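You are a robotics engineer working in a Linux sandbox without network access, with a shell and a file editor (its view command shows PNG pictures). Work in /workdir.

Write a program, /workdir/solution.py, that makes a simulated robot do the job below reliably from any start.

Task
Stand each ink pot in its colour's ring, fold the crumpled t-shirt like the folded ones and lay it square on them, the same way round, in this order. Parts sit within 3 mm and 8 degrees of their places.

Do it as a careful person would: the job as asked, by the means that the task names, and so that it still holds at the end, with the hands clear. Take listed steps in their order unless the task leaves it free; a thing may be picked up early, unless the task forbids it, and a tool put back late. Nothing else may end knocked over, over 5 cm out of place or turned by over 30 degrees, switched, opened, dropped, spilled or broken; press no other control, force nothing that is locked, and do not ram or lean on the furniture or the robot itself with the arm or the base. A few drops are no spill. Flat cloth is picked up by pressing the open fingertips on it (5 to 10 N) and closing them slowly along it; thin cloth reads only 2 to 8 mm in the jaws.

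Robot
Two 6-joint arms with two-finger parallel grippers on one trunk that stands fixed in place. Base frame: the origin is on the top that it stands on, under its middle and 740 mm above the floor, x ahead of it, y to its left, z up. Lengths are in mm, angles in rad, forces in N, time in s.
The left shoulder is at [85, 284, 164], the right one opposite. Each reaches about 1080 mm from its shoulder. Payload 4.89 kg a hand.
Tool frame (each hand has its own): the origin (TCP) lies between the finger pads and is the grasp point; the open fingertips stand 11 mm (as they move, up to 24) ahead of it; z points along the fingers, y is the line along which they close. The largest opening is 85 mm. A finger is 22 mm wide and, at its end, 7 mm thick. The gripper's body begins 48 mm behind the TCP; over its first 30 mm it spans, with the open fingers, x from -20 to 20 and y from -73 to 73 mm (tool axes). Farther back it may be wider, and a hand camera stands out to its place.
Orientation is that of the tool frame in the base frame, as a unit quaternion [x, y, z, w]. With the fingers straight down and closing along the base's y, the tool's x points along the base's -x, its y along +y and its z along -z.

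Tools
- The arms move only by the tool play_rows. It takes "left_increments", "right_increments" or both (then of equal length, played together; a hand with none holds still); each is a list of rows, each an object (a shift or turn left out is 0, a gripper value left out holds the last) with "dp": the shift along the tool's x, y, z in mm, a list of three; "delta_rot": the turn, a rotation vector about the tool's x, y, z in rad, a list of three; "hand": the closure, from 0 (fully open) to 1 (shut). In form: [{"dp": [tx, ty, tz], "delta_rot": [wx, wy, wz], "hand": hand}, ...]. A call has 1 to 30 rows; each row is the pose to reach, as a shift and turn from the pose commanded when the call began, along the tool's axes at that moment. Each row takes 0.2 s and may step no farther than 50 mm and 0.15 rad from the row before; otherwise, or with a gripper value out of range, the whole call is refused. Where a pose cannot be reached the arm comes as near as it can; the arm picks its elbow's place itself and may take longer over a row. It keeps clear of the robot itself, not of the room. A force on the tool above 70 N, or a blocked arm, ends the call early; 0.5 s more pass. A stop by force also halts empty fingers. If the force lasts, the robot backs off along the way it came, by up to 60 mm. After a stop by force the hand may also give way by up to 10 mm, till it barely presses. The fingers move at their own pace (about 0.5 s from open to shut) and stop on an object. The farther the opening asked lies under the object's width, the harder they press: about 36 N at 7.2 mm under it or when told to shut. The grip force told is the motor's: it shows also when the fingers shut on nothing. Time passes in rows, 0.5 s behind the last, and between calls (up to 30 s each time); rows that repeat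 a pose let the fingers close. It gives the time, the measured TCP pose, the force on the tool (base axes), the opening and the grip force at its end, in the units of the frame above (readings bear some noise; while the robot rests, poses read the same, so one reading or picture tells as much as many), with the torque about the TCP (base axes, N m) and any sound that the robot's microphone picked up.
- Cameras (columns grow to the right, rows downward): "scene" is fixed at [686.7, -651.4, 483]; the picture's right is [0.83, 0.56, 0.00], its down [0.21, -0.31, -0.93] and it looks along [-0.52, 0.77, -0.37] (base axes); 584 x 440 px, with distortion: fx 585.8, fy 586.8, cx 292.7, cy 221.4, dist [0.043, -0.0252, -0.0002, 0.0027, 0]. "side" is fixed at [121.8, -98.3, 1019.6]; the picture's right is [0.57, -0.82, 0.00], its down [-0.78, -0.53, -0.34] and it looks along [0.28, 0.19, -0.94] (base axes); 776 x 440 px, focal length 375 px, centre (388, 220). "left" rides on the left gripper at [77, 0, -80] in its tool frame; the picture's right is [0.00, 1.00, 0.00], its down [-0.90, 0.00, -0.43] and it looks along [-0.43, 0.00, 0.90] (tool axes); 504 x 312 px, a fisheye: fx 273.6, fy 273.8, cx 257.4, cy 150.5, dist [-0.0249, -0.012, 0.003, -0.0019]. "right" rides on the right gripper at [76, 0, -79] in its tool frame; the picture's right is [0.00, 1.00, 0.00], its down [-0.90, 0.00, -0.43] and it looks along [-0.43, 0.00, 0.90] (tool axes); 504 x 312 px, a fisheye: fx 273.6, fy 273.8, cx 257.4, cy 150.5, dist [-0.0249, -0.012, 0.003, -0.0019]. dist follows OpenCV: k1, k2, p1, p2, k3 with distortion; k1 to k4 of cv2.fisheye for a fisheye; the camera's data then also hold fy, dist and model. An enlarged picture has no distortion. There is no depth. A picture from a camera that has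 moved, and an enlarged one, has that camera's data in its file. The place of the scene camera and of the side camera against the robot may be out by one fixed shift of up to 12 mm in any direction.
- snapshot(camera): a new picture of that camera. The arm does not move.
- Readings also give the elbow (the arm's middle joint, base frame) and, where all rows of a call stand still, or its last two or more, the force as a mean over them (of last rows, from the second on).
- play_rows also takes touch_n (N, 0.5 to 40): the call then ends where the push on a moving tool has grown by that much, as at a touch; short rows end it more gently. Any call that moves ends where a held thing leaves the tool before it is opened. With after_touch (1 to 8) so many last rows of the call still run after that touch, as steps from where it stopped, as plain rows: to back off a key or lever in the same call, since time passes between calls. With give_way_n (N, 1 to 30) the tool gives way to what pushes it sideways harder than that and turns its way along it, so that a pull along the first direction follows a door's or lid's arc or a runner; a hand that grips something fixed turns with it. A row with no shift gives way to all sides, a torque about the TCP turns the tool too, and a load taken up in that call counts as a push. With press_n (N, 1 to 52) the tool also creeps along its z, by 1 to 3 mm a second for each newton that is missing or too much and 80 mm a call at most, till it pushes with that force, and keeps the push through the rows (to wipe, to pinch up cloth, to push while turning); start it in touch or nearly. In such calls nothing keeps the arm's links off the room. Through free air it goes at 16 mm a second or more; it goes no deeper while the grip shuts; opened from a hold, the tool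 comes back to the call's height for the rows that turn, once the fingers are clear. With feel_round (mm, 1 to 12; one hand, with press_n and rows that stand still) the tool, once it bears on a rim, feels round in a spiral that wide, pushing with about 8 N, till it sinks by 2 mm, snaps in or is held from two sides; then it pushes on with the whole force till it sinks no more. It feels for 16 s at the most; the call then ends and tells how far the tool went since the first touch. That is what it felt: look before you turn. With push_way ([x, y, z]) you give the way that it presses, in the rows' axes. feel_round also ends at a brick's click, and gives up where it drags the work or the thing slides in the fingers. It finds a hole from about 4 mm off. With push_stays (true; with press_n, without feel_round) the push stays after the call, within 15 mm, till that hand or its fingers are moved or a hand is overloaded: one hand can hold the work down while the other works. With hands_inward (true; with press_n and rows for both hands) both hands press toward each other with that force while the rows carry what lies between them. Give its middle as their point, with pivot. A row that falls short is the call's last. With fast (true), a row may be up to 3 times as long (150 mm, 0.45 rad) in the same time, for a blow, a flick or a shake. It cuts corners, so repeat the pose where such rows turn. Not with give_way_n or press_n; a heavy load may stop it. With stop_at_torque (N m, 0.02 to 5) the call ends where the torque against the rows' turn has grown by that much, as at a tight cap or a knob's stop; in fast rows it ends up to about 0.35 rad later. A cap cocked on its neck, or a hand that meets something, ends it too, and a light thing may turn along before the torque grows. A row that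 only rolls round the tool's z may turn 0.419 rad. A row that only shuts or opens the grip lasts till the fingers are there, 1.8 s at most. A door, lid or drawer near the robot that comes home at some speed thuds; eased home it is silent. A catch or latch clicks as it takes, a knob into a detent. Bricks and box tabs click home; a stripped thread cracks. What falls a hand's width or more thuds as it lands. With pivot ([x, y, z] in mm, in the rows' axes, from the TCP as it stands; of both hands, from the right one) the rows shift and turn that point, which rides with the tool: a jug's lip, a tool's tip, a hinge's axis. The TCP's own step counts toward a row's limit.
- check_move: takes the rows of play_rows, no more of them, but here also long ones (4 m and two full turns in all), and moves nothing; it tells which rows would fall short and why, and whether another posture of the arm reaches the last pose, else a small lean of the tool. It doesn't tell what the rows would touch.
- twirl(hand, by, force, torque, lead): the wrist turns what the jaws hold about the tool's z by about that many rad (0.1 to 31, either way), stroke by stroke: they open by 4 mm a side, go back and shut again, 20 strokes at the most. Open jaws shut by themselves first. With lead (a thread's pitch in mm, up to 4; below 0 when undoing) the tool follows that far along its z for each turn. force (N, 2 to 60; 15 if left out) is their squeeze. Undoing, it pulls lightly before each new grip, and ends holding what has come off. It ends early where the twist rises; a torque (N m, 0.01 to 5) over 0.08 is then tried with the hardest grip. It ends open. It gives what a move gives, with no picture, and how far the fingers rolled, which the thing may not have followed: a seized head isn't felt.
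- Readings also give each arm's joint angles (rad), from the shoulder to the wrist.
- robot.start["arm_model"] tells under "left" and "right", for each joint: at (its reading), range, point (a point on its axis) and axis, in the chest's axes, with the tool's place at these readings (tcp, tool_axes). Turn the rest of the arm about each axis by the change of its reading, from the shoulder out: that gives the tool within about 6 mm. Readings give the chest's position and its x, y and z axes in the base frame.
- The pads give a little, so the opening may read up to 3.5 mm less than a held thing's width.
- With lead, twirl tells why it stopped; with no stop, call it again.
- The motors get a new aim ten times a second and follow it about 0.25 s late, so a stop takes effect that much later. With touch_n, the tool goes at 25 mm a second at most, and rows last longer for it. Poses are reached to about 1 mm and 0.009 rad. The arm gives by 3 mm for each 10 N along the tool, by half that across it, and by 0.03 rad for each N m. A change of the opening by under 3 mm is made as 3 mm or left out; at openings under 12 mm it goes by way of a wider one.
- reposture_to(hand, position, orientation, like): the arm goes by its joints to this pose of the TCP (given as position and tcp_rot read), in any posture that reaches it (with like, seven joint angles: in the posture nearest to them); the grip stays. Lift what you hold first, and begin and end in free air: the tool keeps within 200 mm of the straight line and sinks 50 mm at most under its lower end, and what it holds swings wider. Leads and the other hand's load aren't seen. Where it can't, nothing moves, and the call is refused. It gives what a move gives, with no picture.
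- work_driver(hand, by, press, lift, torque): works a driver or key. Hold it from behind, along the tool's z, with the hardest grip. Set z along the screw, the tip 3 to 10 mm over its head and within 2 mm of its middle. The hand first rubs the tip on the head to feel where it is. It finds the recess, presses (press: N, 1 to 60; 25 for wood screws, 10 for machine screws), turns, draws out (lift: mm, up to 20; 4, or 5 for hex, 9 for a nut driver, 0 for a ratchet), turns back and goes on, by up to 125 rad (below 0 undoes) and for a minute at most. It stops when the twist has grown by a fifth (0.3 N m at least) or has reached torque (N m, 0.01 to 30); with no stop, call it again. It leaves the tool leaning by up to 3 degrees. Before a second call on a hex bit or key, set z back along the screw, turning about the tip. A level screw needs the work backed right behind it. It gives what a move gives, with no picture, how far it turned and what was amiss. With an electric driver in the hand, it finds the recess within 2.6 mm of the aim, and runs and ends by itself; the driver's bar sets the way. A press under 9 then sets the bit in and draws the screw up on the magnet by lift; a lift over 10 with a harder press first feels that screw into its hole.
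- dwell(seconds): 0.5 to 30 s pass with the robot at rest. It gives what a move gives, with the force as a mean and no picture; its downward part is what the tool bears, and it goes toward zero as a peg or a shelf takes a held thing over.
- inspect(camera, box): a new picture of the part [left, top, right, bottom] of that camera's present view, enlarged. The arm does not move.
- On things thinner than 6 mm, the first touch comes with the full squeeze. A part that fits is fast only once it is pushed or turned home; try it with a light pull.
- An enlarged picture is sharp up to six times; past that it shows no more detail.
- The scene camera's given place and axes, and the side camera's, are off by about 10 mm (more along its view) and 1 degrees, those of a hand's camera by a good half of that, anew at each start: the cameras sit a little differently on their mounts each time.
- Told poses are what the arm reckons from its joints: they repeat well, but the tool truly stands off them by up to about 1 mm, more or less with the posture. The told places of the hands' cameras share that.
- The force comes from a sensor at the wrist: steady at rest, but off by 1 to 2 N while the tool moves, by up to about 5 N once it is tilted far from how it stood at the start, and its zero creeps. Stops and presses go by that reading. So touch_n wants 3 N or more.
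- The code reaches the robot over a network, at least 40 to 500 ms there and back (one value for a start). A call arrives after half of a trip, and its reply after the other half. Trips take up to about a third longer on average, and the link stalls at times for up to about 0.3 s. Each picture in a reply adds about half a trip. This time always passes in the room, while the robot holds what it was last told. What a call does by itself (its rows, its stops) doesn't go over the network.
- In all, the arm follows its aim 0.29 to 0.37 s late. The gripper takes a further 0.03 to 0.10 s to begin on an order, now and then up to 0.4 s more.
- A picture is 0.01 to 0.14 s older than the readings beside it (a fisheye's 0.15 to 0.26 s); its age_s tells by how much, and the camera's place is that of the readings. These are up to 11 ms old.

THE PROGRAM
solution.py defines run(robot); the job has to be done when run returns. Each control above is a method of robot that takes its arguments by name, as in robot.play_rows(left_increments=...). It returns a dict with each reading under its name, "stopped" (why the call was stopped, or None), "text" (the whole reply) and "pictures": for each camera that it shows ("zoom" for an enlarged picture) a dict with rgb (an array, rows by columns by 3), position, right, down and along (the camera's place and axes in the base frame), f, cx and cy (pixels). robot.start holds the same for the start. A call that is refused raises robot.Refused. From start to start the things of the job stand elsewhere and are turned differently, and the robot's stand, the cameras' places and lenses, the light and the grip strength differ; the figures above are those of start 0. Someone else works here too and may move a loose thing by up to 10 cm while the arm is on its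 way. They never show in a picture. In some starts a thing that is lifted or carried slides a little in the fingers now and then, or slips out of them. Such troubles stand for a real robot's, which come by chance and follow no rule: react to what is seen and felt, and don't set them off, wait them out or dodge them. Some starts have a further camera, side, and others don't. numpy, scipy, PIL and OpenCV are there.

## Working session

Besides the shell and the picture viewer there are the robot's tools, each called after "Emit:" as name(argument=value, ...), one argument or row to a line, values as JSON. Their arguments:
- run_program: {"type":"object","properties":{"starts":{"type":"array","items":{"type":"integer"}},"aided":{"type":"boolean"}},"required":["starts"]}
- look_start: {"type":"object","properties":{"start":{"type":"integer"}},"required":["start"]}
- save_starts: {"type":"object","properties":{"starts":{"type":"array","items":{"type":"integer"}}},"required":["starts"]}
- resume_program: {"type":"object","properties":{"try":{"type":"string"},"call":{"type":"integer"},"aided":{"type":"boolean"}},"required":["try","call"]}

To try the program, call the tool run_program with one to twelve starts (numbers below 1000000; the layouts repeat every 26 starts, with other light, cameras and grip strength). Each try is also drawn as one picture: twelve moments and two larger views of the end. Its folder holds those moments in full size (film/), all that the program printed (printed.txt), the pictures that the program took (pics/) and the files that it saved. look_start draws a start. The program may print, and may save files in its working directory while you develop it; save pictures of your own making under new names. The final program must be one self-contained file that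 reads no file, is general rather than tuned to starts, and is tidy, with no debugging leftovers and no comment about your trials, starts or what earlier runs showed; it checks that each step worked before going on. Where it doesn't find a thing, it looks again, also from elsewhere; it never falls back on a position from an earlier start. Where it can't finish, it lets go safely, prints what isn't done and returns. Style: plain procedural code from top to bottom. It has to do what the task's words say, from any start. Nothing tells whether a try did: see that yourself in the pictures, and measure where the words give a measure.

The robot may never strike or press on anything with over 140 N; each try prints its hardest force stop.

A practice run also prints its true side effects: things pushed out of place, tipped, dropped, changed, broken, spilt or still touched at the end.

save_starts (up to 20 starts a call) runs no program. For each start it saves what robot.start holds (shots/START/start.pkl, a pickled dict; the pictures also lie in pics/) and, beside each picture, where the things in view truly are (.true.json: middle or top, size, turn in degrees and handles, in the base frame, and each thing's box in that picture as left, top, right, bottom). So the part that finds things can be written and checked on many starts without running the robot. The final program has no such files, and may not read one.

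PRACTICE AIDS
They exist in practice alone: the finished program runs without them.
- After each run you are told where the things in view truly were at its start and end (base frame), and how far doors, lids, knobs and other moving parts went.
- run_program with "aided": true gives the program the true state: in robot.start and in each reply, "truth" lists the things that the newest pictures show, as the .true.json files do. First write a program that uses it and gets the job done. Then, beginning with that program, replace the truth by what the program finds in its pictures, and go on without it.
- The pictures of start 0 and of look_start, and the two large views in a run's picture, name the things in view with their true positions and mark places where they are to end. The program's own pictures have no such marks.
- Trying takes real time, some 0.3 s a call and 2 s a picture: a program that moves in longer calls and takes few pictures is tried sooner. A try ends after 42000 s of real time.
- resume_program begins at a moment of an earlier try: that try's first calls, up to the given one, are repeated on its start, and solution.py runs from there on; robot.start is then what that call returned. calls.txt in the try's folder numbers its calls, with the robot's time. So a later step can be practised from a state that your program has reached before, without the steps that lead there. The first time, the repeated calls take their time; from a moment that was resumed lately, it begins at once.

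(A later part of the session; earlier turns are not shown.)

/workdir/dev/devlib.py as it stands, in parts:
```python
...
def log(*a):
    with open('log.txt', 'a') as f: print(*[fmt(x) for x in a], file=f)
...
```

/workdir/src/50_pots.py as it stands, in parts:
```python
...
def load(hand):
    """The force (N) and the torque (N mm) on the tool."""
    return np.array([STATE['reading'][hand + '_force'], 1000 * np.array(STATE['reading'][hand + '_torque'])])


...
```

```bash
cd /workdir; cat src/80_shirt.py; cat dev/devlib.py
```

```text
# ---------------------------------------------------------------- handling the shirt

PILE_TOP = 42.


def holds_cloth(hand):
    return width(hand) > 0.8


def pinch(tracks, patch, opening, thickness=0.8):
    """Pinch the cloth's edge where the two tracks begin, unless it no longer lies as `patch` says. A hand that gets less than
    `thickness` tries again, deeper. Returns hand -> poses along the tracks, or None if the cloth is not held."""
    cost, plan = plan_grips(tracks)
    log('plan', cost, plan and {h: [np.r_[p, 57 * R[:2, 2]].round().astype(int).tolist() for p, R in (v[0], v[-1])] for h, v in plan.items()})  # DEV
    plan and why_room(rows_through(plan, {hand: poses[0] for hand, poses in plan.items()}))  # DEV
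    if plan is None or room_of(plan) < TIGHT:
        raise GiveUp('the arms have no room to work the t-shirt where it lies')
    grips = {hand: poses[0] for hand, poses in plan.items() if poses[0][0][2] < IDLE_HEIGHT}
    if travel({hand: raised(poses[0], 50 * (hand in grips)) for hand, poses in plan.items()}, 100, dict.fromkeys(HANDS, opening)):
        return None
    plan, watcher = {hand: plan[hand] for hand in grips}, min(grips)
    # After a fresh look that this check asked for, the look counts.
    STATE['looked again'] = not STATE['looked again'] and has_moved(watcher, patch, grips[watcher][0])
    if STATE['looked again']:
        return None
    if dev_skip('cloth'): raise GiveUp('DEV STOP')  # DEV
    for deeper in (0., 1.5):
        play({hand: [raised(grip, z - deeper) for z in (25, 10, 5, 0, 1.5)] for hand, grip in grips.items()}, {hand: [None] * 4 + [0] for hand in grips})
        grips = {hand: grip for hand, grip in grips.items() if width(hand) <= (0.8 if deeper else thickness)}
        if not grips:
            return plan
        move({hand: [raised(grip, 3), raised(grip, 30)] for hand, grip in grips.items()}, openings=dict.fromkeys(grips, opening + 8))
    let_go(opening)
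    return None


def follow(plan, part, step=45., **options):
    """Carry the cloth along part of a plan. Returns whether the hands got there and still hold it."""
    why = move({hand: poses[part] for hand, poses in plan.items()}, step, **options)
    return not why and all(holds_cloth(hand) for hand in plan)


def let_go(opening=38.):
    jaws(HANDS, opening)
    move({hand: [raised(pose(hand), 35)] for hand in HANDS})


def set_down():
    """After a mishap: lower whatever is still held onto the table, and let go of it."""
    for hand in filter(holds_cloth, HANDS):
        move({hand: [(at(pose(hand)[0], min(pose(hand)[0][2], 110)), pose(hand)[1])]}, 40)
    let_go()


def swing_down(patch, pinches, F):
    """Take the heap by its sleeves, and swing it down face down with the hem in the open."""
    plan = pinch(sleeve_tracks(pinches, F), patch, 48)
    if plan is None:
        return False
    swing = len(SWING) - 1
    done = follow(plan, slice(1, -swing))
    dev_scene('hang')  # DEV
    done = done and follow(plan, slice(-swing, None), 149, fast=True)
    let_go(45) if done else set_down()
    return done


def lay_flat(patch, F, flat):
    plan = pinch(hem_tracks(hem_corners(patch, F), flat), patch, 34)
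    if plan is None:
        return False
    done = follow(plan, slice(1, None))
    let_go(40) if done else set_down()
    return done


def pay_out(plan, opening):
    """Open the jaws and go on to the plan's end, so that the edge that stood between them is laid flat; then lift them."""
    jaws(HANDS, opening)
    move({hand: [poses[-1], raised(poses[-1], 35)] for hand, poses in plan.items()}, [18, 48])


def look_at_pile(near):
    """The pile's frame and half sides. It and the rack are then kept clear of."""
    tag('pile')  # DEV
    for attempt in range(3):
        patch = look_at_cloth(near, outward('left', near) + 45 * attempt, 165 + 50 * attempt, PILE_TOP - 4, keep_off=[])
        near, half = find_pile(patch)
        if patch['area'] > 0.88 * 4 * half.prod() and patch['plain'] > 0.9:
            STATE['blocks'] = [(STATE['rack'], RACK_HALF, POT_TOP + SEAT), (near, half, PILE_TOP)]
            return near, half
    raise GiveUp('the pile is not to be seen clearly')


def look_at_shirt(F, u):
    return look_at_cloth(place(F, u, 0), F[2], 255)


def lies_flat(patch, F, hem):
    """Whether the shirt shows its whole length, and its whole width below the sleeves."""
    q = local(F, patch['points'])
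    edges = np.array([extent(q, 1, u) for u in hem + np.arange(40, 221, 30)])
    log('   flat? hem', hem, 'edges', edges.T, 'printed', print_area(patch))  # DEV
    return abs(hem + LENGTH) < 25 and abs(abs(edges) - BODY).max() < 22


def spread_shirt(heap, pile, half):
    """Turn the heap into a shirt that lies flat on its face. Returns its patch and its frame."""
    for attempt in range(5):
        tag('heap')  # DEV
        patch = look_at_cloth(heap, outward('left', heap) + 45 * attempt, 255 if attempt else 190, 8.)
        heap, pinches = patch['points'].mean(0), find_sleeves(patch['outline'])
        if pinches is None:
            continue
        where, flat = choose_places(pinches, pile, half, PILE_TOP)
        dev_keep(swung=where, flat=flat, pile=pile, half=half)  # DEV
        if not swing_down(patch, pinches, where):
            continue
        for _ in range(5):
            tag('flat' if where is flat else 'swung')  # DEV
            patch = look_at_shirt(where, 0)
            heap = patch['points'].mean(0)
            if where is flat:
                F, hem = shirt_frame(patch, flat)
                if print_area(patch) > 300:
                    break
                if lies_flat(patch, F, hem):
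                    return patch, F
            if lay_flat(patch, where, flat):
                where = flat
    raise GiveUp('the t-shirt could not be spread out')


def fold_side(patch, F, side, line):
    """Fold one side in at `line` from the middle. Returns the new patch and frame."""
    tag('side')  # DEV
    for allowed in (20, 24, 28, 40):
        holds = side_holds(patch, F, side, line)
        log('holds', holds)  # DEV
        plan = pinch(side_tracks(F, side, holds, line), patch, 34)
        if plan is not None:
            pay_out(plan, 30) if follow(plan, slice(1, -1), 30) else set_down()
        patch = look_at_shirt(F, -LENGTH / 2)
        F, _ = shirt_frame(patch, F)
        if (side * local(F, patch['points'])[:, 1]).max() < line + allowed:
            return patch, F
    raise GiveUp('a side of the t-shirt could not be folded in')


def fold_in_half(patch, F, length):
    """Fold the hem up, so that this length is left. Returns the new patch."""
    tag('half')  # DEV
    for _ in range(4):
        F, _ = shirt_frame(patch, F)
        dev_keep(F=F, patch=patch)  # DEV
        q = local(F, patch['points'])
        vs = extent(q, 1, q[:, 0].min() + 35, 8)[::-1] - [16, -16]
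        # Where a flap juts out past the hem, the jaws open wider so as to take the layers under it too.
        corners = np.array([edge_at(q, 0, 0, v + np.arange(-9, 10, 3)) for v in vs])
        juts = np.clip(edge_at(q, 0, 0, np.arange(-20, 21, 5)) - corners, 0, 16).max()
        log('juts', juts, vs)  # DEV
        plan = pinch(half_tracks(F, list(zip(corners + juts / 2 + 1, vs)), length), patch, 44 + juts)
        done = plan is not None and follow(plan, slice(1, -1), 40)
        pay_out(plan, 26) if done else set_down()
        patch = look_at_cloth(place(F, -length / 2, 0), F[2], 170, 12.) if done else look_at_shirt(F, -LENGTH / 2)
        log('packet', local(F, patch['points']).min(0), local(F, patch['points']).max(0))  # DEV
        if np.ptp(local(F, patch['points'])[:, 0]) < length + 40:
            return patch, F
    raise GiveUp('the t-shirt could not be folded in half')


def lay_on_pile(patch, F, pile, half):
    tag('packet')  # DEV
    for _ in range(4):
        q = local(F, patch['points'])
        middle = extent(q, 1, q[:, 0].min() + 40, 20).mean()
        creases = [place(F, edge_at(q, 0, 0, middle + side * np.arange(HOLD - 25, HOLD + 6, 5)), middle + side * HOLD) for side in (1, -1)]
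        dev_keep(F=F, patch=patch, creases=creases)  # DEV
        tracks = packet_tracks(frame_between(*creases), pile, half, PILE_TOP)
        plan = pinch(tracks, patch, 48, 6)
        if plan is not None:
            lowering = max(n for n, waypoint in enumerate(tracks[0]) if waypoint[2] > np.max(tracks, 1)[0, 2] - 1) + 1
            if follow(plan, slice(1, lowering), 30):
                STATE['reading'] = STATE['robot'].dwell(seconds=2.5)           # it must hang still before it touches the pile
                STATE['ncall'] += 1  # DEV
                if follow(plan, slice(lowering, -1), 30):
                    return pay_out(plan, 34)
            raise GiveUp('the folded t-shirt was lost on its way to the pile')
        patch = look_at_cloth(patch['points'].mean(0), F[2], 230, 12.)
    raise GiveUp('the folded t-shirt could not be picked up')


def fold_shirt(heap, pile):
    if len(STATE['calibrated']) == 1:
        match_camera(other_hand(STATE['calibrated'][0]), heap)
    pile, half = look_at_pile(pile)
    patch, F = spread_shirt(heap, pile, half)
    for side in (1, -1):
        patch, F = fold_side(patch, F, side, half[1])
    pile, half = look_at_pile(pile)
    patch, F = fold_in_half(patch, F, 2 * half[0] + 4)
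    lay_on_pile(patch, F, pile, half)
    tag('end')  # DEV
    q = local(pile, look_at_cloth(pile, pile[2], 175, PILE_TOP + 14, keep_off=[])['points'])
    log('end', q.min(0), q.max(0), half); dev_end(pile)  # DEV
    if (abs(q) - half).max() > 29:
        raise GiveUp('the folded t-shirt does not lie square on the pile')

import os, time, pickle, json, threading
START = int(os.getcwd().split('start')[-1].split('_')[0]) if 'start' in os.getcwd() else 0
T0 = time.time()
def fmt(x):
    if isinstance(x, dict): return {k: fmt(v) for k, v in x.items()}
    if isinstance(x, (list, tuple)): return [fmt(v) for v in x]
    return np.round(np.asarray(x, float), 1).tolist() if isinstance(x, (np.ndarray, np.floating, float)) else x
def log(*a):
    with open('log.txt', 'a') as f: print(*[fmt(x) for x in a], file=f)
def _bark():
    log('WATCHDOG'); os._exit(3)
_dog = threading.Timer(float(os.environ.get('DOG', 9000)), _bark); _dog.daemon = True; _dog.start()
def log_call(paths, first, options):
    r = STATE['reading']; STATE['ncall'] = STATE.get('ncall', 0) + 1
    err = {h: np.linalg.norm(pose(h)[0]-paths[h][:first+30][-1][0]) for h in paths}
    log(f"  #{STATE['ncall']} t={r['time_s']} real={time.time()-T0:.0f} rows={len(next(iter(paths.values())))}", options or '',
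        *[f"{h[0]}:{np.round(pose(h)[0]).astype(int).tolist()} e={err[h]:.0f} F={np.round(r[h+'_force'],1).tolist()} {r.get(h+'_torque') if options else ''} w={width(h)}" for h in paths], (r['stopped'] or '')[:80], r.get('sound') or '')
    if max(err.values()) > 10 and not options.get('press_n') and not options.get('touch_n'):
        log('  TEXT', r['text'][:200].replace('\n', ' | '), '...', r['text'][-400:].replace('\n', ' | '))
        pickle.dump((paths, {k: v for k, v in r.items() if k != 'pictures'}), open(f"short{STATE['ncall']}.pkl", 'wb'))
def note_truth(r):
    for t in r.get('truth') or []: STATE.setdefault('truth', {})[t['name']] = t
def note_picture(p, reply):
    STATE['ncall'] = STATE.get('ncall', 0) + 1; note_truth(reply)
    os.makedirs('my', exist_ok=True); STATE['nkeep'] = STATE.get('nkeep', 0) + 1
    n = f"my/{STATE['nkeep']:03d}_{STATE.get('tag', 'pic')}"
    cv2.imwrite(n + '.png', p['rgb'][:, :, ::-1])
    pickle.dump((p, {k: v for k, v in STATE['reading'].items() if k not in ('pictures', 'arm_model')}, dict(STATE.get('truth', {}))), open(n + '.pkl', 'wb'))
    log('  pic', n, 'call', STATE['ncall'])
def tag(t): STATE['tag'] = t
def true_shirt(tag=''):
    t = STATE.get('truth', {}).get('crumpled cream t-shirt')
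    if t: log(tag, 'TRUTH', {k: np.round(v).astype(int).tolist() if isinstance(v, list) else v for k, v in t.items() if k not in ('name', 'box', 'corners')})
def true_at(name):
    t = STATE.get('truth', {}).get(name)
    return None if t is None else np.array(t['centre'])
def dev_scene(t='mid', cam='scene'):
    r = STATE['robot'].snapshot(camera=cam); note_truth(r); STATE['ncall'] += 1
    os.makedirs('my', exist_ok=True); STATE['nkeep'] = STATE.get('nkeep', 0) + 1
    cv2.imwrite(f"my/{STATE['nkeep']:03d}_{t}.png", r['pictures'][cam]['rgb'][:, :, ::-1])
RACK_AT = {0:(377,-175,0),1:(285,-36,45),2:(532,211,45),3:(327,-325,0),5:(327,-225,0),9:(214,-107,45),11:(532,211,45),12:(567,246,45),14:(567,246,45),15:(532,211,45),16:(567,246,45),21:(532,211,45),22:(277,-175,0),23:(377,-275,0),24:(327,-225,0),25:(327,-225,0)}
def table_frame(s=None):
    x, y, a = RACK_AT.get((START if s is None else s) % 26, RACK_AT[0])
    return frame(place(frame((x, y), -a), -377, 175), -a)
def true_room(s=None):
    T = table_frame(s); U, V = direction(T[2]), direction(T[2] + 90)
    STATE['walls'] = [(np.array([-1., 0]), 235.), (-U, -U @ place(T, -235, 0)[:2]), (V, V @ place(T, 0, 825)[:2])]
    return T
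def variant():
    for f in ([] if 'V' in os.environ else sorted(os.listdir('/workdir/queue'))):
        try: os.rename('/workdir/queue/' + f, 'variant_' + f)
        except OSError: continue
        log('VARIANT', f, time.strftime('%H:%M:%S')); return f
    return os.environ.get('V', 'A')
def dev_pot(p):
    P = [np.array(t['centre']) for n, t in STATE.get('truth', {}).items() if n.endswith(' ink pot')]
    return None if p is None or not P else min((q[:2] - p for q in P), key=np.linalg.norm)
def dev_outline(p, patch, z):
    if patch is None: return
    im = p['rgb'][:, :, ::-1].copy(); im[p['clear'] == 0] //= 2
    for x, y in project(p, np.c_[patch['outline'], np.full(len(patch['outline']), z)])[::2]: cv2.circle(im, (int(round(x)), int(round(y))), 0, (255, 0, 255))
    cv2.imwrite(f"my/{STATE['nkeep']:03d}_{STATE.get('tag')}_o.jpg", im)
def dev_keep(**kw):
    K = STATE.setdefault('kept', {}); K.update(kw)
    pickle.dump((dict(K), {k: v for k, v in STATE.items() if k in ('walls', 'blocks', 'edges', 'mount', 'rack', 'ncall', 'nkeep')}), open(f"keep{STATE['ncall']}.pkl", 'wb')); log('KEPT at call', STATE['ncall'])
def why_room(paths):
    B = {}
    for h in HANDS:
        p, R = zip(*paths.get(h, [pose(h)])); balls, room = arm_balls(h, p, R); B[h] = balls; m = balls[:, 2:]; k = balls[:, 2:FINGER_BALLS]
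        parts = dict(joint=room, table=(k[..., 2] - k[..., 3]).min(1) + 12, self=gap_between(balls[:, WRIST_BALLS:], balls[:, :9]), trunk=gap_between(m, TRUNK_BALLS))
        parts.update({f'wall{j}': ((lambda g: g if n[0] > -.3 else np.minimum(g - 25, np.hypot(np.maximum(g - 72, 0), np.maximum(abs(m[..., 2] - 222) - 25, 0))))(l - m[..., :2] @ n) - m[..., 3]).min(1) + 6 for j, (n, l) in enumerate(STATE['walls'])})
        parts.update({f'block{j}': (np.hypot(outside(k, F, half), np.maximum(k[..., 2] - top, 0)) - k[..., 3]).min(1) + 12 for j, (F, half, top) in enumerate(STATE['blocks'])})
        low = {k: (int(v.min()), int(v.argmin()), p[v.argmin()].round().tolist()) for k, v in parts.items() if v.min() < 20}
        low and log('      why', h, len(p), low)
    g = gap_between(B['left'], B['right']); g.min() < 20 and log('      why arms', g.min(), int(g.argmin()))
DEVOPT = dict(skip=set(), offsets={})
def dev_skip(what): return what in DEVOPT['skip']
def dev_offset(k): return np.array(DEVOPT['offsets'].pop(k, (0., 0.)))
def dev_end(pile):
    if not DEVOPT.get('end'): return
    best = None
    for yaw in pile[2] + np.array([-90, 90, -60, -120, 180]):
        R = down(yaw, 38); p = at(pile, 55) - 270 * (R @ [-0.43, 0, 0.9]) - R @ [77., 0, -80]
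        if room_alone('left', p, R)[0] > 20:
            try: travel_alone('left', (p, R), opening=OPENING)
            except GiveUp: return
            tag('endside'); take('left', [110, 50, 400, 260]); return
def dev_topple(hands, colours, pots, heap):
    done = []
    for k in DEVOPT.get('topple', ()):
        if pots[k] is None: continue
        STATE['blocks'] = [(STATE['rack'], RACK_HALF, RACK_TOP)] + [(frame(p, 0), 12., 54.) for n, p in pots.items() if n != k and p is not None]
        grip = pick_pot(k, hands, colours, pots, heap)
        if grip:
            pitch = np.degrees(np.arcsin(pose(grip[0])[1][2, 0]))
            pots[k] = put_pot_down(grip[0], neighbours_of(k, pots, heap), pitch - 55 if pitch > -5 else pitch + 55); leave_pot(grip[0]); done.append(k)
    pots.update(dict.fromkeys(done)); done and log('TOPPLED', done)
```

```bash
cd /workdir; ls runs | tail -30; grep -h "^  #" runs/0[3-4]*/log.txt | sed -E 's/.*w=[0-9.]+ ?//' | sed -E 's/[0-9]+(\.[0-9]+)?/N/g' | sort | uniq -c | sort -rn | head -30
```

```text
038_start147
038_start148
038_start149
038_start150
038_start152
038_start155
039_start156
039_start159
039_start160
039_start161
039_start162
039_start163
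039_start169
039_start173
039_start174
039_start175
039_start179
039_start180
040_start182
040_start185
040_start186
040_start187
040_start206
040_start207
040_start211
040_start213
040_start232
040_start237
040_start239
040_start258
   6494  
    368 stopped in row N (right hand): the force on the tool changed by as much as was a 
     56 stopped in row N (left hand): the force on the tool changed by as much as was as 
     45 stopped in row N (right hand): the force on the tool changed by as much as was  
     12 stopped in row N (left hand): the arm was blocked (forearm on something outside) 
      6 stopped in row N (right hand): the held thing left the tool; the commanded pose  
      3 stopped in row N (right hand): the held thing left the tool; the commanded pose 
      3 stopped in row N (left hand): the arm was blocked (forearm on something outside 
      1 stopped in row N (left hand): the force on the tool passed its limit at N N (th 
      1 stopped in row N (left hand): the arm was blocked; the commanded pose is now the 
```

```bash
cd /workdir; tail -60 runs/040_start232/log.txt | cut -c1-330; cat dev/fake.py
```

```text
plan 60.6 {'left': [[179, 282, 25, 0, 40], [318, 294, 43, -15, 10]], 'right': [[148, -2, 26, 0, 10], [310, -4, 44, 0, 10]]}
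   travel room 28.1
  #107 t=287.3 real=3497 rows=29  l:[511, 584, 260] e=1 F=[-0.1, -0.3, 0.3]  w=34.0 r:[393, -143, 155] e=2 F=[0.4, -0.8, 0.0]  w=33.6  
  #108 t=292.9 real=3507 rows=23  l:[179, 284, 74] e=1 F=[-0.1, -0.1, 0.2]  w=34.0 r:[148, -2, 77] e=1 F=[0.6, -0.3, 0.1]  w=33.6  
  pic my/036_side call 109
   moved? 0.0 of 2288.2
  #110 t=295.3 real=3535 rows=5  l:[180, 282, 27] e=1 F=[0.6, 0.2, 3.8]  w=2.3 r:[149, -1, 29] e=2 F=[0.2, 0.2, 3.7]  w=4.4  
  #111 t=298.1 real=3609 rows=9  l:[292, 294, 39] e=1 F=[-0.2, -0.6, 0.4]  w=2.3 r:[284, -3, 38] e=1 F=[0.0, 0.2, 1.7]  w=4.4  
  #112 t=299.5 real=3641 rows=1  l:[293, 294, 38] e=1 F=[-0.5, -0.3, 0.1]  w=30.4 r:[284, -3, 38] e=0 F=[0.3, -0.4, 0.4]  w=30.4  
  #113 t=301.0 real=3669 rows=3  l:[318, 294, 78] e=1 F=[-0.2, -0.1, -0.7]  w=30.4 r:[309, -4, 79] e=1 F=[-0.1, -0.5, -0.4]  w=30.4  
   travel room 50.2
  #114 t=305.8 real=3685 rows=19  l:[323, 54, 447] e=2 F=[-0.1, 0.3, 0.1]  w=85.3 r:[426, -729, 259] e=2 F=[0.3, -0.7, 0.5]  w=30.4  
  pic my/037_side call 115
look left 2.7 [710.2, 100.0]
frame [307.2, -107.7, -91.8] hem -433.8 tips [[-1.6, 51.6], [1.6, -50.8]] edges [[-88.2, 82.8], [-85.7, 87.0], [-85.7, 83.9], [-85.8, 83.9], [-76.4, 79.7]]
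   travel room 60.5
  #116 t=310.6 real=3697 rows=16  l:[356, 589, 282] e=2 F=[0.0, 0.1, -0.1]  w=85.3 r:[428, -729, 260] e=1 F=[0.1, -0.4, 0.1]  w=30.4  
  pic my/038_pile call 117
look left 0.0 [362.5, 100.0]
pile [312.8, 563.3, 0.9] [215.7, 179.8] scoops [-0.9, 9.6] votes x10 -22.5
frame [307.1, -107.7, -91.8] hem -433.8 tips [[-1.6, 51.7], [1.6, -50.7]] edges [[-86.8, 83.0], [-85.6, 87.1], [-85.8, 83.9], [-85.9, 83.8], [-76.6, 79.5]]
KEPT at call 117
juts 2.1 [61.7, -59.4]
plan 102.2 {'right': [[399, 309, 23, -40, 1], [373, -117, 53, -9, 15]], 'left': [[269, 295, 25, -19, 1], [249, -83, 51, 0, -15]]}
   travel room 27.9
  #118 t=317.6 real=3724 rows=26  l:[268, 295, 74] e=1 F=[-0.3, 0.2, 0.4]  w=46.4 r:[400, 310, 75] e=2 F=[0.8, -0.9, 0.4]  w=46.4  
  pic my/039_half call 119
   moved? 0.0 of 6813.0
  #120 t=320.9 real=3904 rows=5  r:[400, 309, 26] e=2 F=[0.2, -1.3, 4.1]  w=0.0 l:[271, 295, 30] e=4 F=[0.9, -2.1, 11.0]  w=4.4  
  #121 t=322.3 real=4013 rows=2  r:[399, 310, 52] e=1 F=[0.5, -0.2, 0.0]  w=54.4  
  #122 t=324.9 real=4200 rows=5  r:[399, 309, 28] e=5 F=[0.6, -3.4, 13.1]  w=0.0  
  #123 t=326.3 real=4309 rows=2  r:[398, 309, 48] e=5 F=[0.6, -0.9, 0.3]  w=54.4  
  #124 t=329.1 real=4499 rows=1  l:[271, 295, 31] e=1 F=[0.0, 0.4, 0.0]  w=46.0 r:[398, 309, 48] e=0 F=[0.8, -0.8, 0.1]  w=46.4  
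  #125 t=330.4 real=4565 rows=1  l:[269, 295, 62] e=5 F=[0.1, 0.4, -0.5]  w=46.0 r:[398, 309, 83] e=0 F=[1.0, -0.9, -0.1]  w=46.4  
  #126 t=331.5 real=4569 rows=1  l:[269, 295, 62] e=0 F=[0.3, 0.4, -0.3]  w=46.0  
  #127 t=332.7 real=4572 rows=1  r:[398, 309, 83] e=0 F=[1.0, -0.8, -0.2]  w=46.4  
  #128 t=334.1 real=4576 rows=1  l:[269, 295, 62] e=0 F=[0.0, 0.5, -0.6]  w=38.0 r:[398, 309, 83] e=0 F=[0.9, -0.7, -0.1]  w=38.4  
  #129 t=335.3 real=4580 rows=1  l:[269, 295, 97] e=0 F=[0.2, 0.6, -0.4]  w=38.0 r:[399, 310, 119] e=1 F=[0.3, -0.5, 0.0]  w=38.4  
   travel room 35.6
  #130 t=341.6 real=4601 rows=26  l:[313, 57, 448] e=1 F=[-0.1, 0.0, -0.2]  w=84.8 r:[426, -729, 258] e=3 F=[0.5, -0.6, 0.2]  w=38.4  
  pic my/040_half call 131
look left 2.7 [686.9, 100.0]
packet [-461.9, -84.6] [-23.6, 97.0]
frame [320.2, -80.5, -89.7] hem -422.2 tips [[-1.4, 51.0], [1.4, -50.8]] edges [[-88.1, 82.9], [-84.9, 86.1], [-86.0, 86.5], [-85.7, 83.9], [-73.3, 75.2]]
KEPT at call 131
juts 10.2 [53.7, -55.3]
plan 112.3 {'left': [[389, 330, 23, -40, 0], [387, -72, 54, -30, 0]], 'right': [[267, 303, 24, -10, 0], [261, -54, 53, 9, 15]]}
   travel room 18.6
  #132 t=351.1 real=4634 rows=29  l:[388, 329, 72] e=2 F=[0.3, 0.7, 0.0]  w=54.0 r:[528, -37, 146] e=3 F=[0.3, -1.0, 0.0]  w=54.4  
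  #133 t=354.1 real=4642 rows=10  l:[389, 330, 73] e=1 F=[0.0, 0.4, -0.9]  w=54.0 r:[267, 302, 74] e=1 F=[0.0, -0.5, 0.1]  w=54.4  
  pic my/041_half call 134
   moved? 0.0 of 5015.2
  #135 t=357.3 real=4756 rows=5  l:[390, 330, 29] e=4 F=[-0.4, -0.7, 15.0]  w=0.0 r:[268, 304, 29] e=4 F=[-0.1, -0.9, 6.8]  w=8.8  
  #136 t=358.6 real=4825 rows=2  l:[388, 331, 49] e=5 F=[0.4, 0.6, -0.9]  w=61.9  
  #137 t=361.2 real=4934 rows=5  l:[390, 329, 29] e=6 F=[-0.4, -4.6, 22.4]  w=2.3  
  #138 t=365.2 real=5206 rows=15  l:[384, -21, 44] e=10 F=[-0.2, 1.0, 0.3]  w=2.3 r:[260, -4, 50] e=3 F=[0.5, 0.3, 0.0]  w=5.7  
  TEXT time_s: 365.2 | left_position: [384.3, -21.3, 44.2] | left_tcp_rot: [-0.004, 0.962, 0.006, -0.273] | left_force: [-0.2, 1.0, 0.3] | left_torque: [-0.11, -0.06, 0.13] | left_width: 2.3 | left_finger_force: 35.2 | le ... e: [-0.07, 0.1, -0.01] | right_width: 5.7 | right_finger_force: 30.9 | right_joint angles: [0.791, 0.148
  #139 t=366.4 real=5300 rows=1  l:[384, -21, 44] e=0 F=[-0.2, 1.0, 0.1]  w=2.3  
  #140 t=367.6 real=5393 rows=1  r:[260, -4, 50] e=0 F=[0.6, 0.5, 0.0]  w=5.7  
WATCHDOG
"""Kinematic stand-in for the robot with drawn pictures: checks row limits and reports low clearances."""
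import pickle, json, sys, os, numpy as np, cv2, time
from scipy.spatial.transform import Rotation
COL = dict(black=(45, 45, 45), teal=(25, 150, 160), green=(70, 160, 50), orange=(235, 130, 50), red=(200, 30, 25))
class Refused(Exception): pass
class Fake:
    Refused = Refused
    def __init__(s, n, M):
        s.M = M; s.start = pickle.load(open(f'/workdir/shots/{n%26}/start.pkl', 'rb')); T = {}; globals().update({k: M[k] for k in 'place frame local direction heading project rays at'.split()})
        for c in s.start['pictures']:
            for t in json.load(open(f'/workdir/shots/{n%26}/pics/000_{c}.true.json'))['things']: T[t['name']] = t
        s.start['truth'] = list(T.values()); s.r = {k: v for k, v in s.start.items() if k != 'pictures'}; s.T = M['table_frame'](n); s.r['stopped'] = None; s.r['text'] = ''
        s.pots = {c: at(T[c + ' ink pot']['centre'] if c + ' ink pot' in T else place(s.T, 250 + 50 * k, -60), 0) for k, c in enumerate(COL)}; s.held = {}; s.stage = 0; s.cloth = set()
        t = T.get('crumpled cream t-shirt'); oc = t and np.array(t['own_corners'])
        s.shirt = place(frame(t['centre'], heading(oc[3] - oc[2])) if t else frame(place(s.T, 307, 216), s.T[2] - 65), *np.load('/workdir/dev/heap.npy').T, 8)
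    def pose(s, h): return np.array(s.r[h + '_position']), Rotation.from_quat(s.r[h + '_tcp_rot']).as_matrix()
    def shape(s, F, half_l, half_r, z=4): s.shirt = place(F, *np.array(half_l + [(u, -v) for u, v in half_r[::-1]], float).T, z)
    def release(s):
        tips = [s.pose(h)[0] + 24 * s.pose(h)[1][:, 2] for h in ('left', 'right')]; s.stage += 1; K = s.M['STATE']['kept']
        full = [(-430, 0), (-430, 150), (-170, 157), (-130, 198), (-70, 190), (-12, 90), (0, 57), (-12, 0)]; strip = [(-430, 0), (-430, 91), (-12, 91), (0, 57), (-12, 0)]; pk = [(-219, 0), (-219, 91)] + strip[2:]
        F = frame(place(K['flat'], 215, 0), K['flat'][2])
        if s.stage == 1: s.shape(K['swung'], *[[(-140, 0), (-140, 150), (60, 160), (100, 215), (135, 210), (135, 0)]] * 2)
        if s.stage in (2, 3, 4, 5): s.shape(F, *[(full, full), (strip, full), (strip, strip), (pk, pk)][s.stage - 2])
        if s.stage == 6: s.shape(frame(place(K['pile'], 110, 0), K['pile'][2]), pk, pk, 52)
    def play_rows(s, left_increments=None, right_increments=None, **o):
        M = s.M; r = s.r = dict(s.r); lim = 3 if o.get('fast') else 1; P = {}; r['stopped'] = None; had = len(s.cloth)
        for h, rows in (('left', left_increments), ('right', right_increments)):
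            if not rows: continue
            p0, R0 = s.pose(h); P[h] = [(p0, R0)]
            assert len(rows) <= 30
            for w in rows:
                p, R = p0 + R0 @ w['dp'], R0 @ Rotation.from_rotvec(w['delta_rot']).as_matrix()
                assert np.linalg.norm(p - P[h][-1][0]) <= 50*lim and M['angle_between'](R, P[h][-1][1]) <= .15*lim, 'step'
                if h in s.held and p[2] < 47 and o.get('touch_n'): p[2] = 47; r['stopped'] = 'touch'
                P[h].append((p, R))
                if h in s.held: s.pots[s.held[h]] = p - [0, 0, 42]
                if 'hand' in w:
                    r[h+'_width'] = 85*(1-w['hand']); near = [c for c, q in s.pots.items() if np.linalg.norm(q + [0, 0, 42] - p) < 8]
                    if w['hand'] < 1: s.held.pop(h, 0); s.cloth.discard(h)
                    elif near: s.held[h] = near[0]; r[h+'_width'] = 31.6
                    else: s.cloth.add(h); r[h+'_width'] = 8. if s.stage == 5 else 2.8
            r[h+'_position'] = p.tolist(); r[h+'_tcp_rot'] = Rotation.from_matrix(R).as_quat().tolist()
        if had and not s.cloth: s.release()
        n = max(map(len, P.values())); keep = M['STATE']['walls']; M['true_room'](); room = M['room_along']({h: P[h][1:] for h in P}); M['STATE']['walls'] = keep
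        if room < 8: print('   LOW', M['START'], 'call', M['STATE'].get('ncall', 0)+1, round(room), M['STATE'].get('tag'))
        r['time_s'] = round(r['time_s'] + .2*(n-1) + .7, 1)
        return r
    def dwell(s, seconds): return s.r
    def draw(s, pic, w, h):
        told = pic
        if os.environ.get('MOUNT') and s.hand == 'left': pic = s.M['mounted'](dict(pic, tool=s.pose('left'), told=[np.array(pic[k]) for k in ('position', 'right', 'down', 'along')]), np.array(eval(os.environ['MOUNT']), float))
        k = 2; big = dict(pic, f=pic['f'] * k, fy=pic.get('fy', pic['f']) * k, cx=pic['cx'] * k + .5, cy=pic['cy'] * k + .5); e = pic['position']
        d = rays(big, np.dstack(np.meshgrid(np.arange(w * k), np.arange(h * k)))); q = local(s.T, e + d * (-e[2] / np.minimum(d[..., 2:], -1e-3)))
        im = np.zeros((h * k, w * k, 3), np.uint8); im[:] = (105, 130, 115); im[q[..., 0] > 570] = (170, 125, 85); im[(q[..., 0] < -235) | (q[..., 1] > 825)] = (175, 175, 180)
        def fill(P, c, hull=False):
            if ((P - e) @ pic['along']).min() < 5: return
            P = np.vstack([np.linspace(a, b, 6) for a, b in zip(P, np.roll(P, -1, 0))]); px = np.round(project(big, P) * 16).astype(np.int32)
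            cv2.fillPoly(im, [cv2.convexHull(px) if hull else px], c, shift=4)
        circle = lambda p, r, z: place(frame(p, 0), *(r * direction(np.arange(0, 360, 10))).T, z)
        fill(place(s.T, [237, 517, 517, 237], [-207, -207, -143, -143], 19), (235, 210, 165))
        for n, c in enumerate(COL.values()): fill(circle(place(s.T, 269 + 54 * n, -175), 23.7, 19), c); fill(circle(place(s.T, 269 + 54 * n, -175), 17.5, 19), (150, 110, 70))
        fill(place(frame(place(s.T, 362, 615), s.T[2] + 181), [-110, -110, 98, 110, 98, 110, 98], [-91, 91, 91, 57, 0, -57, -91], 40), (215, 208, 195)); fill(circle(place(s.T, 402, 615), 10, 42), (200, 60, 60))
        fill(s.shirt, (218, 211, 198))
        for c, p in sorted(s.pots.items(), key=lambda t: -np.linalg.norm(t[1] - e)):
            fill(np.vstack([circle(p, 16, 19 if 4 < p[2] < 19 else p[2]), circle(p, 15.3, p[2] + 49)]), tuple(int(.8 * v) for v in COL[c]), True); fill(circle(p, 15.3, p[2] + 49), COL[c])
        return dict(told, rgb=cv2.resize(im, (w, h), interpolation=cv2.INTER_AREA))
    def camera(s, h):
        s.hand = h; p, R = s.pose(h); a = np.radians(25.5)
        return dict(s.start['pictures'][h], position=p + R @ [77, 0, -80], right=R[:, 1], down=R @ [-np.cos(a), 0, -np.sin(a)], along=R @ [-np.sin(a), 0, np.cos(a)])
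    def snapshot(s, camera): return {'pictures': {camera: s.draw(s.camera(camera), 504, 312) if camera in ('left', 'right') else s.start['pictures']['scene']}}
    def inspect(s, camera, box):
        if camera == 'scene': return {'pictures': {'zoom': s.start['pictures']['scene']}}
        c = s.camera(camera); assert 0 <= box[0] < box[2] <= 504 and 0 <= box[1] < box[3] <= 312
        a = rays(c, np.array([box[0] + box[2], box[1] + box[3]]) / 2); dn = np.cross(a, c['right']); dn /= np.linalg.norm(dn)
        return {'pictures': {'zoom': s.draw(dict(position=c['position'], along=a, down=dn, right=np.cross(dn, a), cx=252, cy=252, f=252 / np.tan((box[2] - box[0]) / 2 / c['f'])), 504, 504)}}
if __name__ == '__main__':
    for n in map(int, sys.argv[1:]):
        d = f'/tmp/fake_start{n}'; os.system(f'rm -rf {d}; mkdir -p {d}'); os.chdir(d); t0 = time.time()
        M = {}; exec(compile(open('/workdir/solution.py').read(), 'solution.py', 'exec'), M); f = Fake(n, M)
        M['run'](f); print(n, 'time', f.r['time_s'], 'stage', f.stage, 'cpu', round(time.time() - t0), flush=True)
```

```bash
cd /workdir; export OMP_NUM_THREADS=1; python3 - <<'E'
import pickle, numpy as np
p, r = pickle.load(open('runs/040_start232/short138.pkl','rb'))
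print(r['text'])
for h in p:
    for a,R in p[h]: print(h, a.round(1), (57*R[:,2]).round())
E
grep -l "TEXT" runs/03[6-9]*/log.txt runs/040*/log.txt | head -40; ls runs/040_start232/my | tail
```

```text
time_s: 365.2
left_position: [384.3, -21.3, 44.2]
left_tcp_rot: [-0.004, 0.962, 0.006, -0.273]
left_force: [-0.2, 1.0, 0.3]
left_torque: [-0.11, -0.06, 0.13]
left_width: 2.3
left_finger_force: 35.2
left_joint angles: [0.564, 0.531, 0.0, 1.677, 1.723, 1.295, 0.503]
left_elbow: [238.1, 299.1, 530.0]
right_position: [260.2, -4.1, 50.2]
right_tcp_rot: [-0.014, 0.988, 0.13, 0.083]
right_force: [0.5, 0.3, 0.0]
right_torque: [-0.07, 0.1, -0.01]
right_width: 5.7
right_finger_force: 30.9
right_joint angles: [0.791, 0.148, 0.0, 2.44, 2.892, 1.503, 0.771]
right_elbow: [99.0, -370.1, 584.0]
left joints allow a turn about the tool's z of: [3.491, -2.443]
right joints allow a turn about the tool's z of: [2.269, -3.84]
chest position: [-0.1, 0.1, 164.2]
chest axes: [[1.0, -0.0001, 0.0], [0.0001, 1.0, 0.0], [0.0, 0.0, 1.0]]
left [387.3 316.1  49.9] [-36.  -0. -44.]
left [384.6 303.   71.1] [-30.  -0. -48.]
left [384.7 289.5  94.3] [-30.  -0. -48.]
left [384.8 276.  117.5] [-30.  -0. -48.]
left [385.  244.3 135.5] [-30.  -0. -48.]
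left [385.3 212.7 153.6] [-30.  -0. -48.]
left [385.3 181.1 171.7] [-30.  -0. -48.]
left [385.4 149.5 189.7] [-30.  -0. -48.]
left [385.7 117.9 175.4] [-30.  -0. -48.]
left [385.9  86.3 161.1] [-30.  -0. -48.]
left [386.   54.7 146.8] [-30.  -0. -48.]
left [386.1  23.1 132.5] [-30.  -0. -48.]
left [386.1   8.  106.4] [-30.  -0. -48.]
left [386.2  -7.   80.3] [-30.  -0. -48.]
left [386.3 -22.1  54.2] [-30.  -0. -48.]
right [267.4 288.7  46.4] [-10.   7. -56.]
right [267.  273.8  63.7] [-10.  15. -54.]
right [267.1 262.2  83.9] [-10.  15. -54.]
right [267.2 250.6 104.1] [-10.  15. -54.]
right [265.2 223.7 118.8] [ -5.  15. -55.]
right [263.2 196.7 133.4] [ -0.  15. -55.]
right [263.5 169.7 148.8] [ -0.  15. -55.]
right [263.7 142.7 164.3] [ -0.  15. -55.]
right [263.8 115.7 152.6] [ -0.  15. -55.]
right [263.8  88.7 140.9] [ -0.  15. -55.]
right [262.   61.7 130. ] [  5.  15. -55.]
right [260.2  34.7 119.1] [  9.  15. -54.]
right [260.3  21.9  97. ] [  9.  15. -54.]
right [260.4   9.   74.9] [  9.  15. -54.]
right [260.4  -3.8  52.7] [  9.  15. -54.]
runs/036_start55/log.txt
runs/036_start59/log.txt
runs/037_start112/log.txt
runs/037_start113/log.txt
runs/038_start148/log.txt
runs/039_start175/log.txt
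runs/040_start182/log.txt
runs/040_start232/log.txt
runs/040_start237/log.txt
038_pile.pkl
038_pile.png
038_pile_o.jpg
039_half.pkl
039_half.png
040_half.pkl
040_half.png
040_half_o.jpg
041_half.pkl
041_half.png
```

```bash
cd /workdir; python3 - <<'E'
import re, glob, collections
C = collections.Counter()
for f in sorted(glob.glob('runs/03[6-9]*/log.txt') + glob.glob('runs/040*/log.txt')):
    tag=''; prev=''
    for l in open(f):
        m = re.search(r'pic my/\d+_(\w+)', l)
        if m: tag=m.group(1)
        if l.startswith('  #') and 'stopped' not in l:
            e = max(map(int, re.findall(r' e=(\d+)', l)))
            C[e]+=1
            if e>=7: print(f[5:18], tag, l.strip()[:170]); print('       prev', prev.strip()[:170])
        if l.startswith('  #'): prev=l
print(sorted(C.items()))
E
```

```text
036_start54/l rackl #18 t=46.5 real=159 rows=26  l:[510, 584, 260] e=1 F=[0.4, 0.0, 0.1]  w=85.2 r:[596, 324, 274] e=7 F=[1.2, -0.6, 0.6]  w=85.2
       prev #16 t=39.1 real=131 rows=9  l:[728, 417, 204] e=1 F=[0.2, 0.4, -0.3]  w=85.2 r:[427, -728, 261] e=1 F=[0.0, 0.5, -0.5]  w=85.2
036_start56/l rackl #18 t=49.7 real=160 rows=23  l:[478, 662, 254] e=7 F=[0.5, 0.2, 0.0]  w=85.0 r:[520, 132, 120] e=6 F=[-0.1, -0.6, -0.2]  w=47.9
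       prev #16 t=40.8 real=128 rows=18  l:[340, -218, 124] e=1 F=[0.5, -0.1, 0.2]  w=85.0 r:[428, -728, 260] e=0 F=[0.1, -0.5, -0.4]  w=85.0
037_start109/ pile #114 t=291.5 real=2400 rows=29  l:[405, 326, 87] e=0 F=[-0.3, 1.5, -1.0]  w=42.2 r:[238, 313, 103] e=7 F=[-0.1, -0.5, 0.3]  w=41.5
       prev #112 t=283.0 real=2375 rows=16  l:[355, 590, 281] e=1 F=[0.2, 1.0, -1.0]  w=85.3 r:[428, -729, 260] e=1 F=[-0.3, 0.4, 0.0]  w=33.7
038_start139/ flat #95 t=247.6 real=1749 rows=24  l:[529, 458, 74] e=1 F=[-0.2, -0.2, 0.6]  w=34.1 r:[661, 182, 68] e=7 F=[0.2, -0.1, -0.1]  w=34.1
       prev #93 t=240.7 real=1730 rows=29  l:[507, 247, 449] e=0 F=[0.1, 0.2, 0.1]  w=85.2 r:[429, -728, 259] e=2 F=[0.6, -0.3, -0.2]  w=40.0
038_start139/ pile #114 t=296.1 real=2344 rows=29  l:[481, 454, 90] e=1 F=[0.2, 0.3, 0.4]  w=42.0 r:[329, 389, 95] e=9 F=[0.0, 0.2, -0.2]  w=41.6
       prev #112 t=289.1 real=2326 rows=10  l:[759, 512, 280] e=0 F=[0.9, 0.1, 0.2]  w=85.2 r:[428, -728, 260] e=1 F=[-0.3, 0.0, -0.7]  w=33.5
038_start147/ pile #121 t=306.5 real=2479 rows=29  l:[405, 641, 281] e=0 F=[-0.4, 0.2, -0.6]  w=42.0 r:[375, 349, 103] e=7 F=[0.2, -0.5, -0.1]  w=42.0
       prev #119 t=299.2 real=2457 rows=12  l:[405, 641, 281] e=0 F=[-0.5, 0.1, -0.4]  w=85.2 r:[427, -729, 260] e=1 F=[0.2, -0.2, -0.4]  w=34.0
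038_start148/ pile #135 t=304.2 real=2542 rows=8  l:[458, 377, 75] e=0 F=[0.2, -1.0, -1.3]  w=42.5 r:[395, 288, 115] e=161 F=[-0.1, -0.6, 0.3]  w=42.2
       prev #134 t=302.4 real=2536 rows=29  l:[457, 376, 75] e=1 F=[0.5, -0.5, -1.6]  w=42.5 r:[504, 145, 134] e=2 F=[-0.4, -0.8, 0.0]  w=42.2
040_start232/ half #138 t=365.2 real=5206 rows=15  l:[384, -21, 44] e=10 F=[-0.2, 1.0, 0.3]  w=2.3 r:[260, -4, 50] e=3 F=[0.5, 0.3, 0.0]  w=5.7
       prev #137 t=361.2 real=4934 rows=5  l:[390, 329, 29] e=6 F=[-0.4, -4.6, 22.4]  w=2.3
[(0, 1104), (1, 2547), (2, 850), (3, 438), (4, 257), (5, 80), (6, 24), (7, 5), (9, 1), (10, 1), (161, 1)]
```

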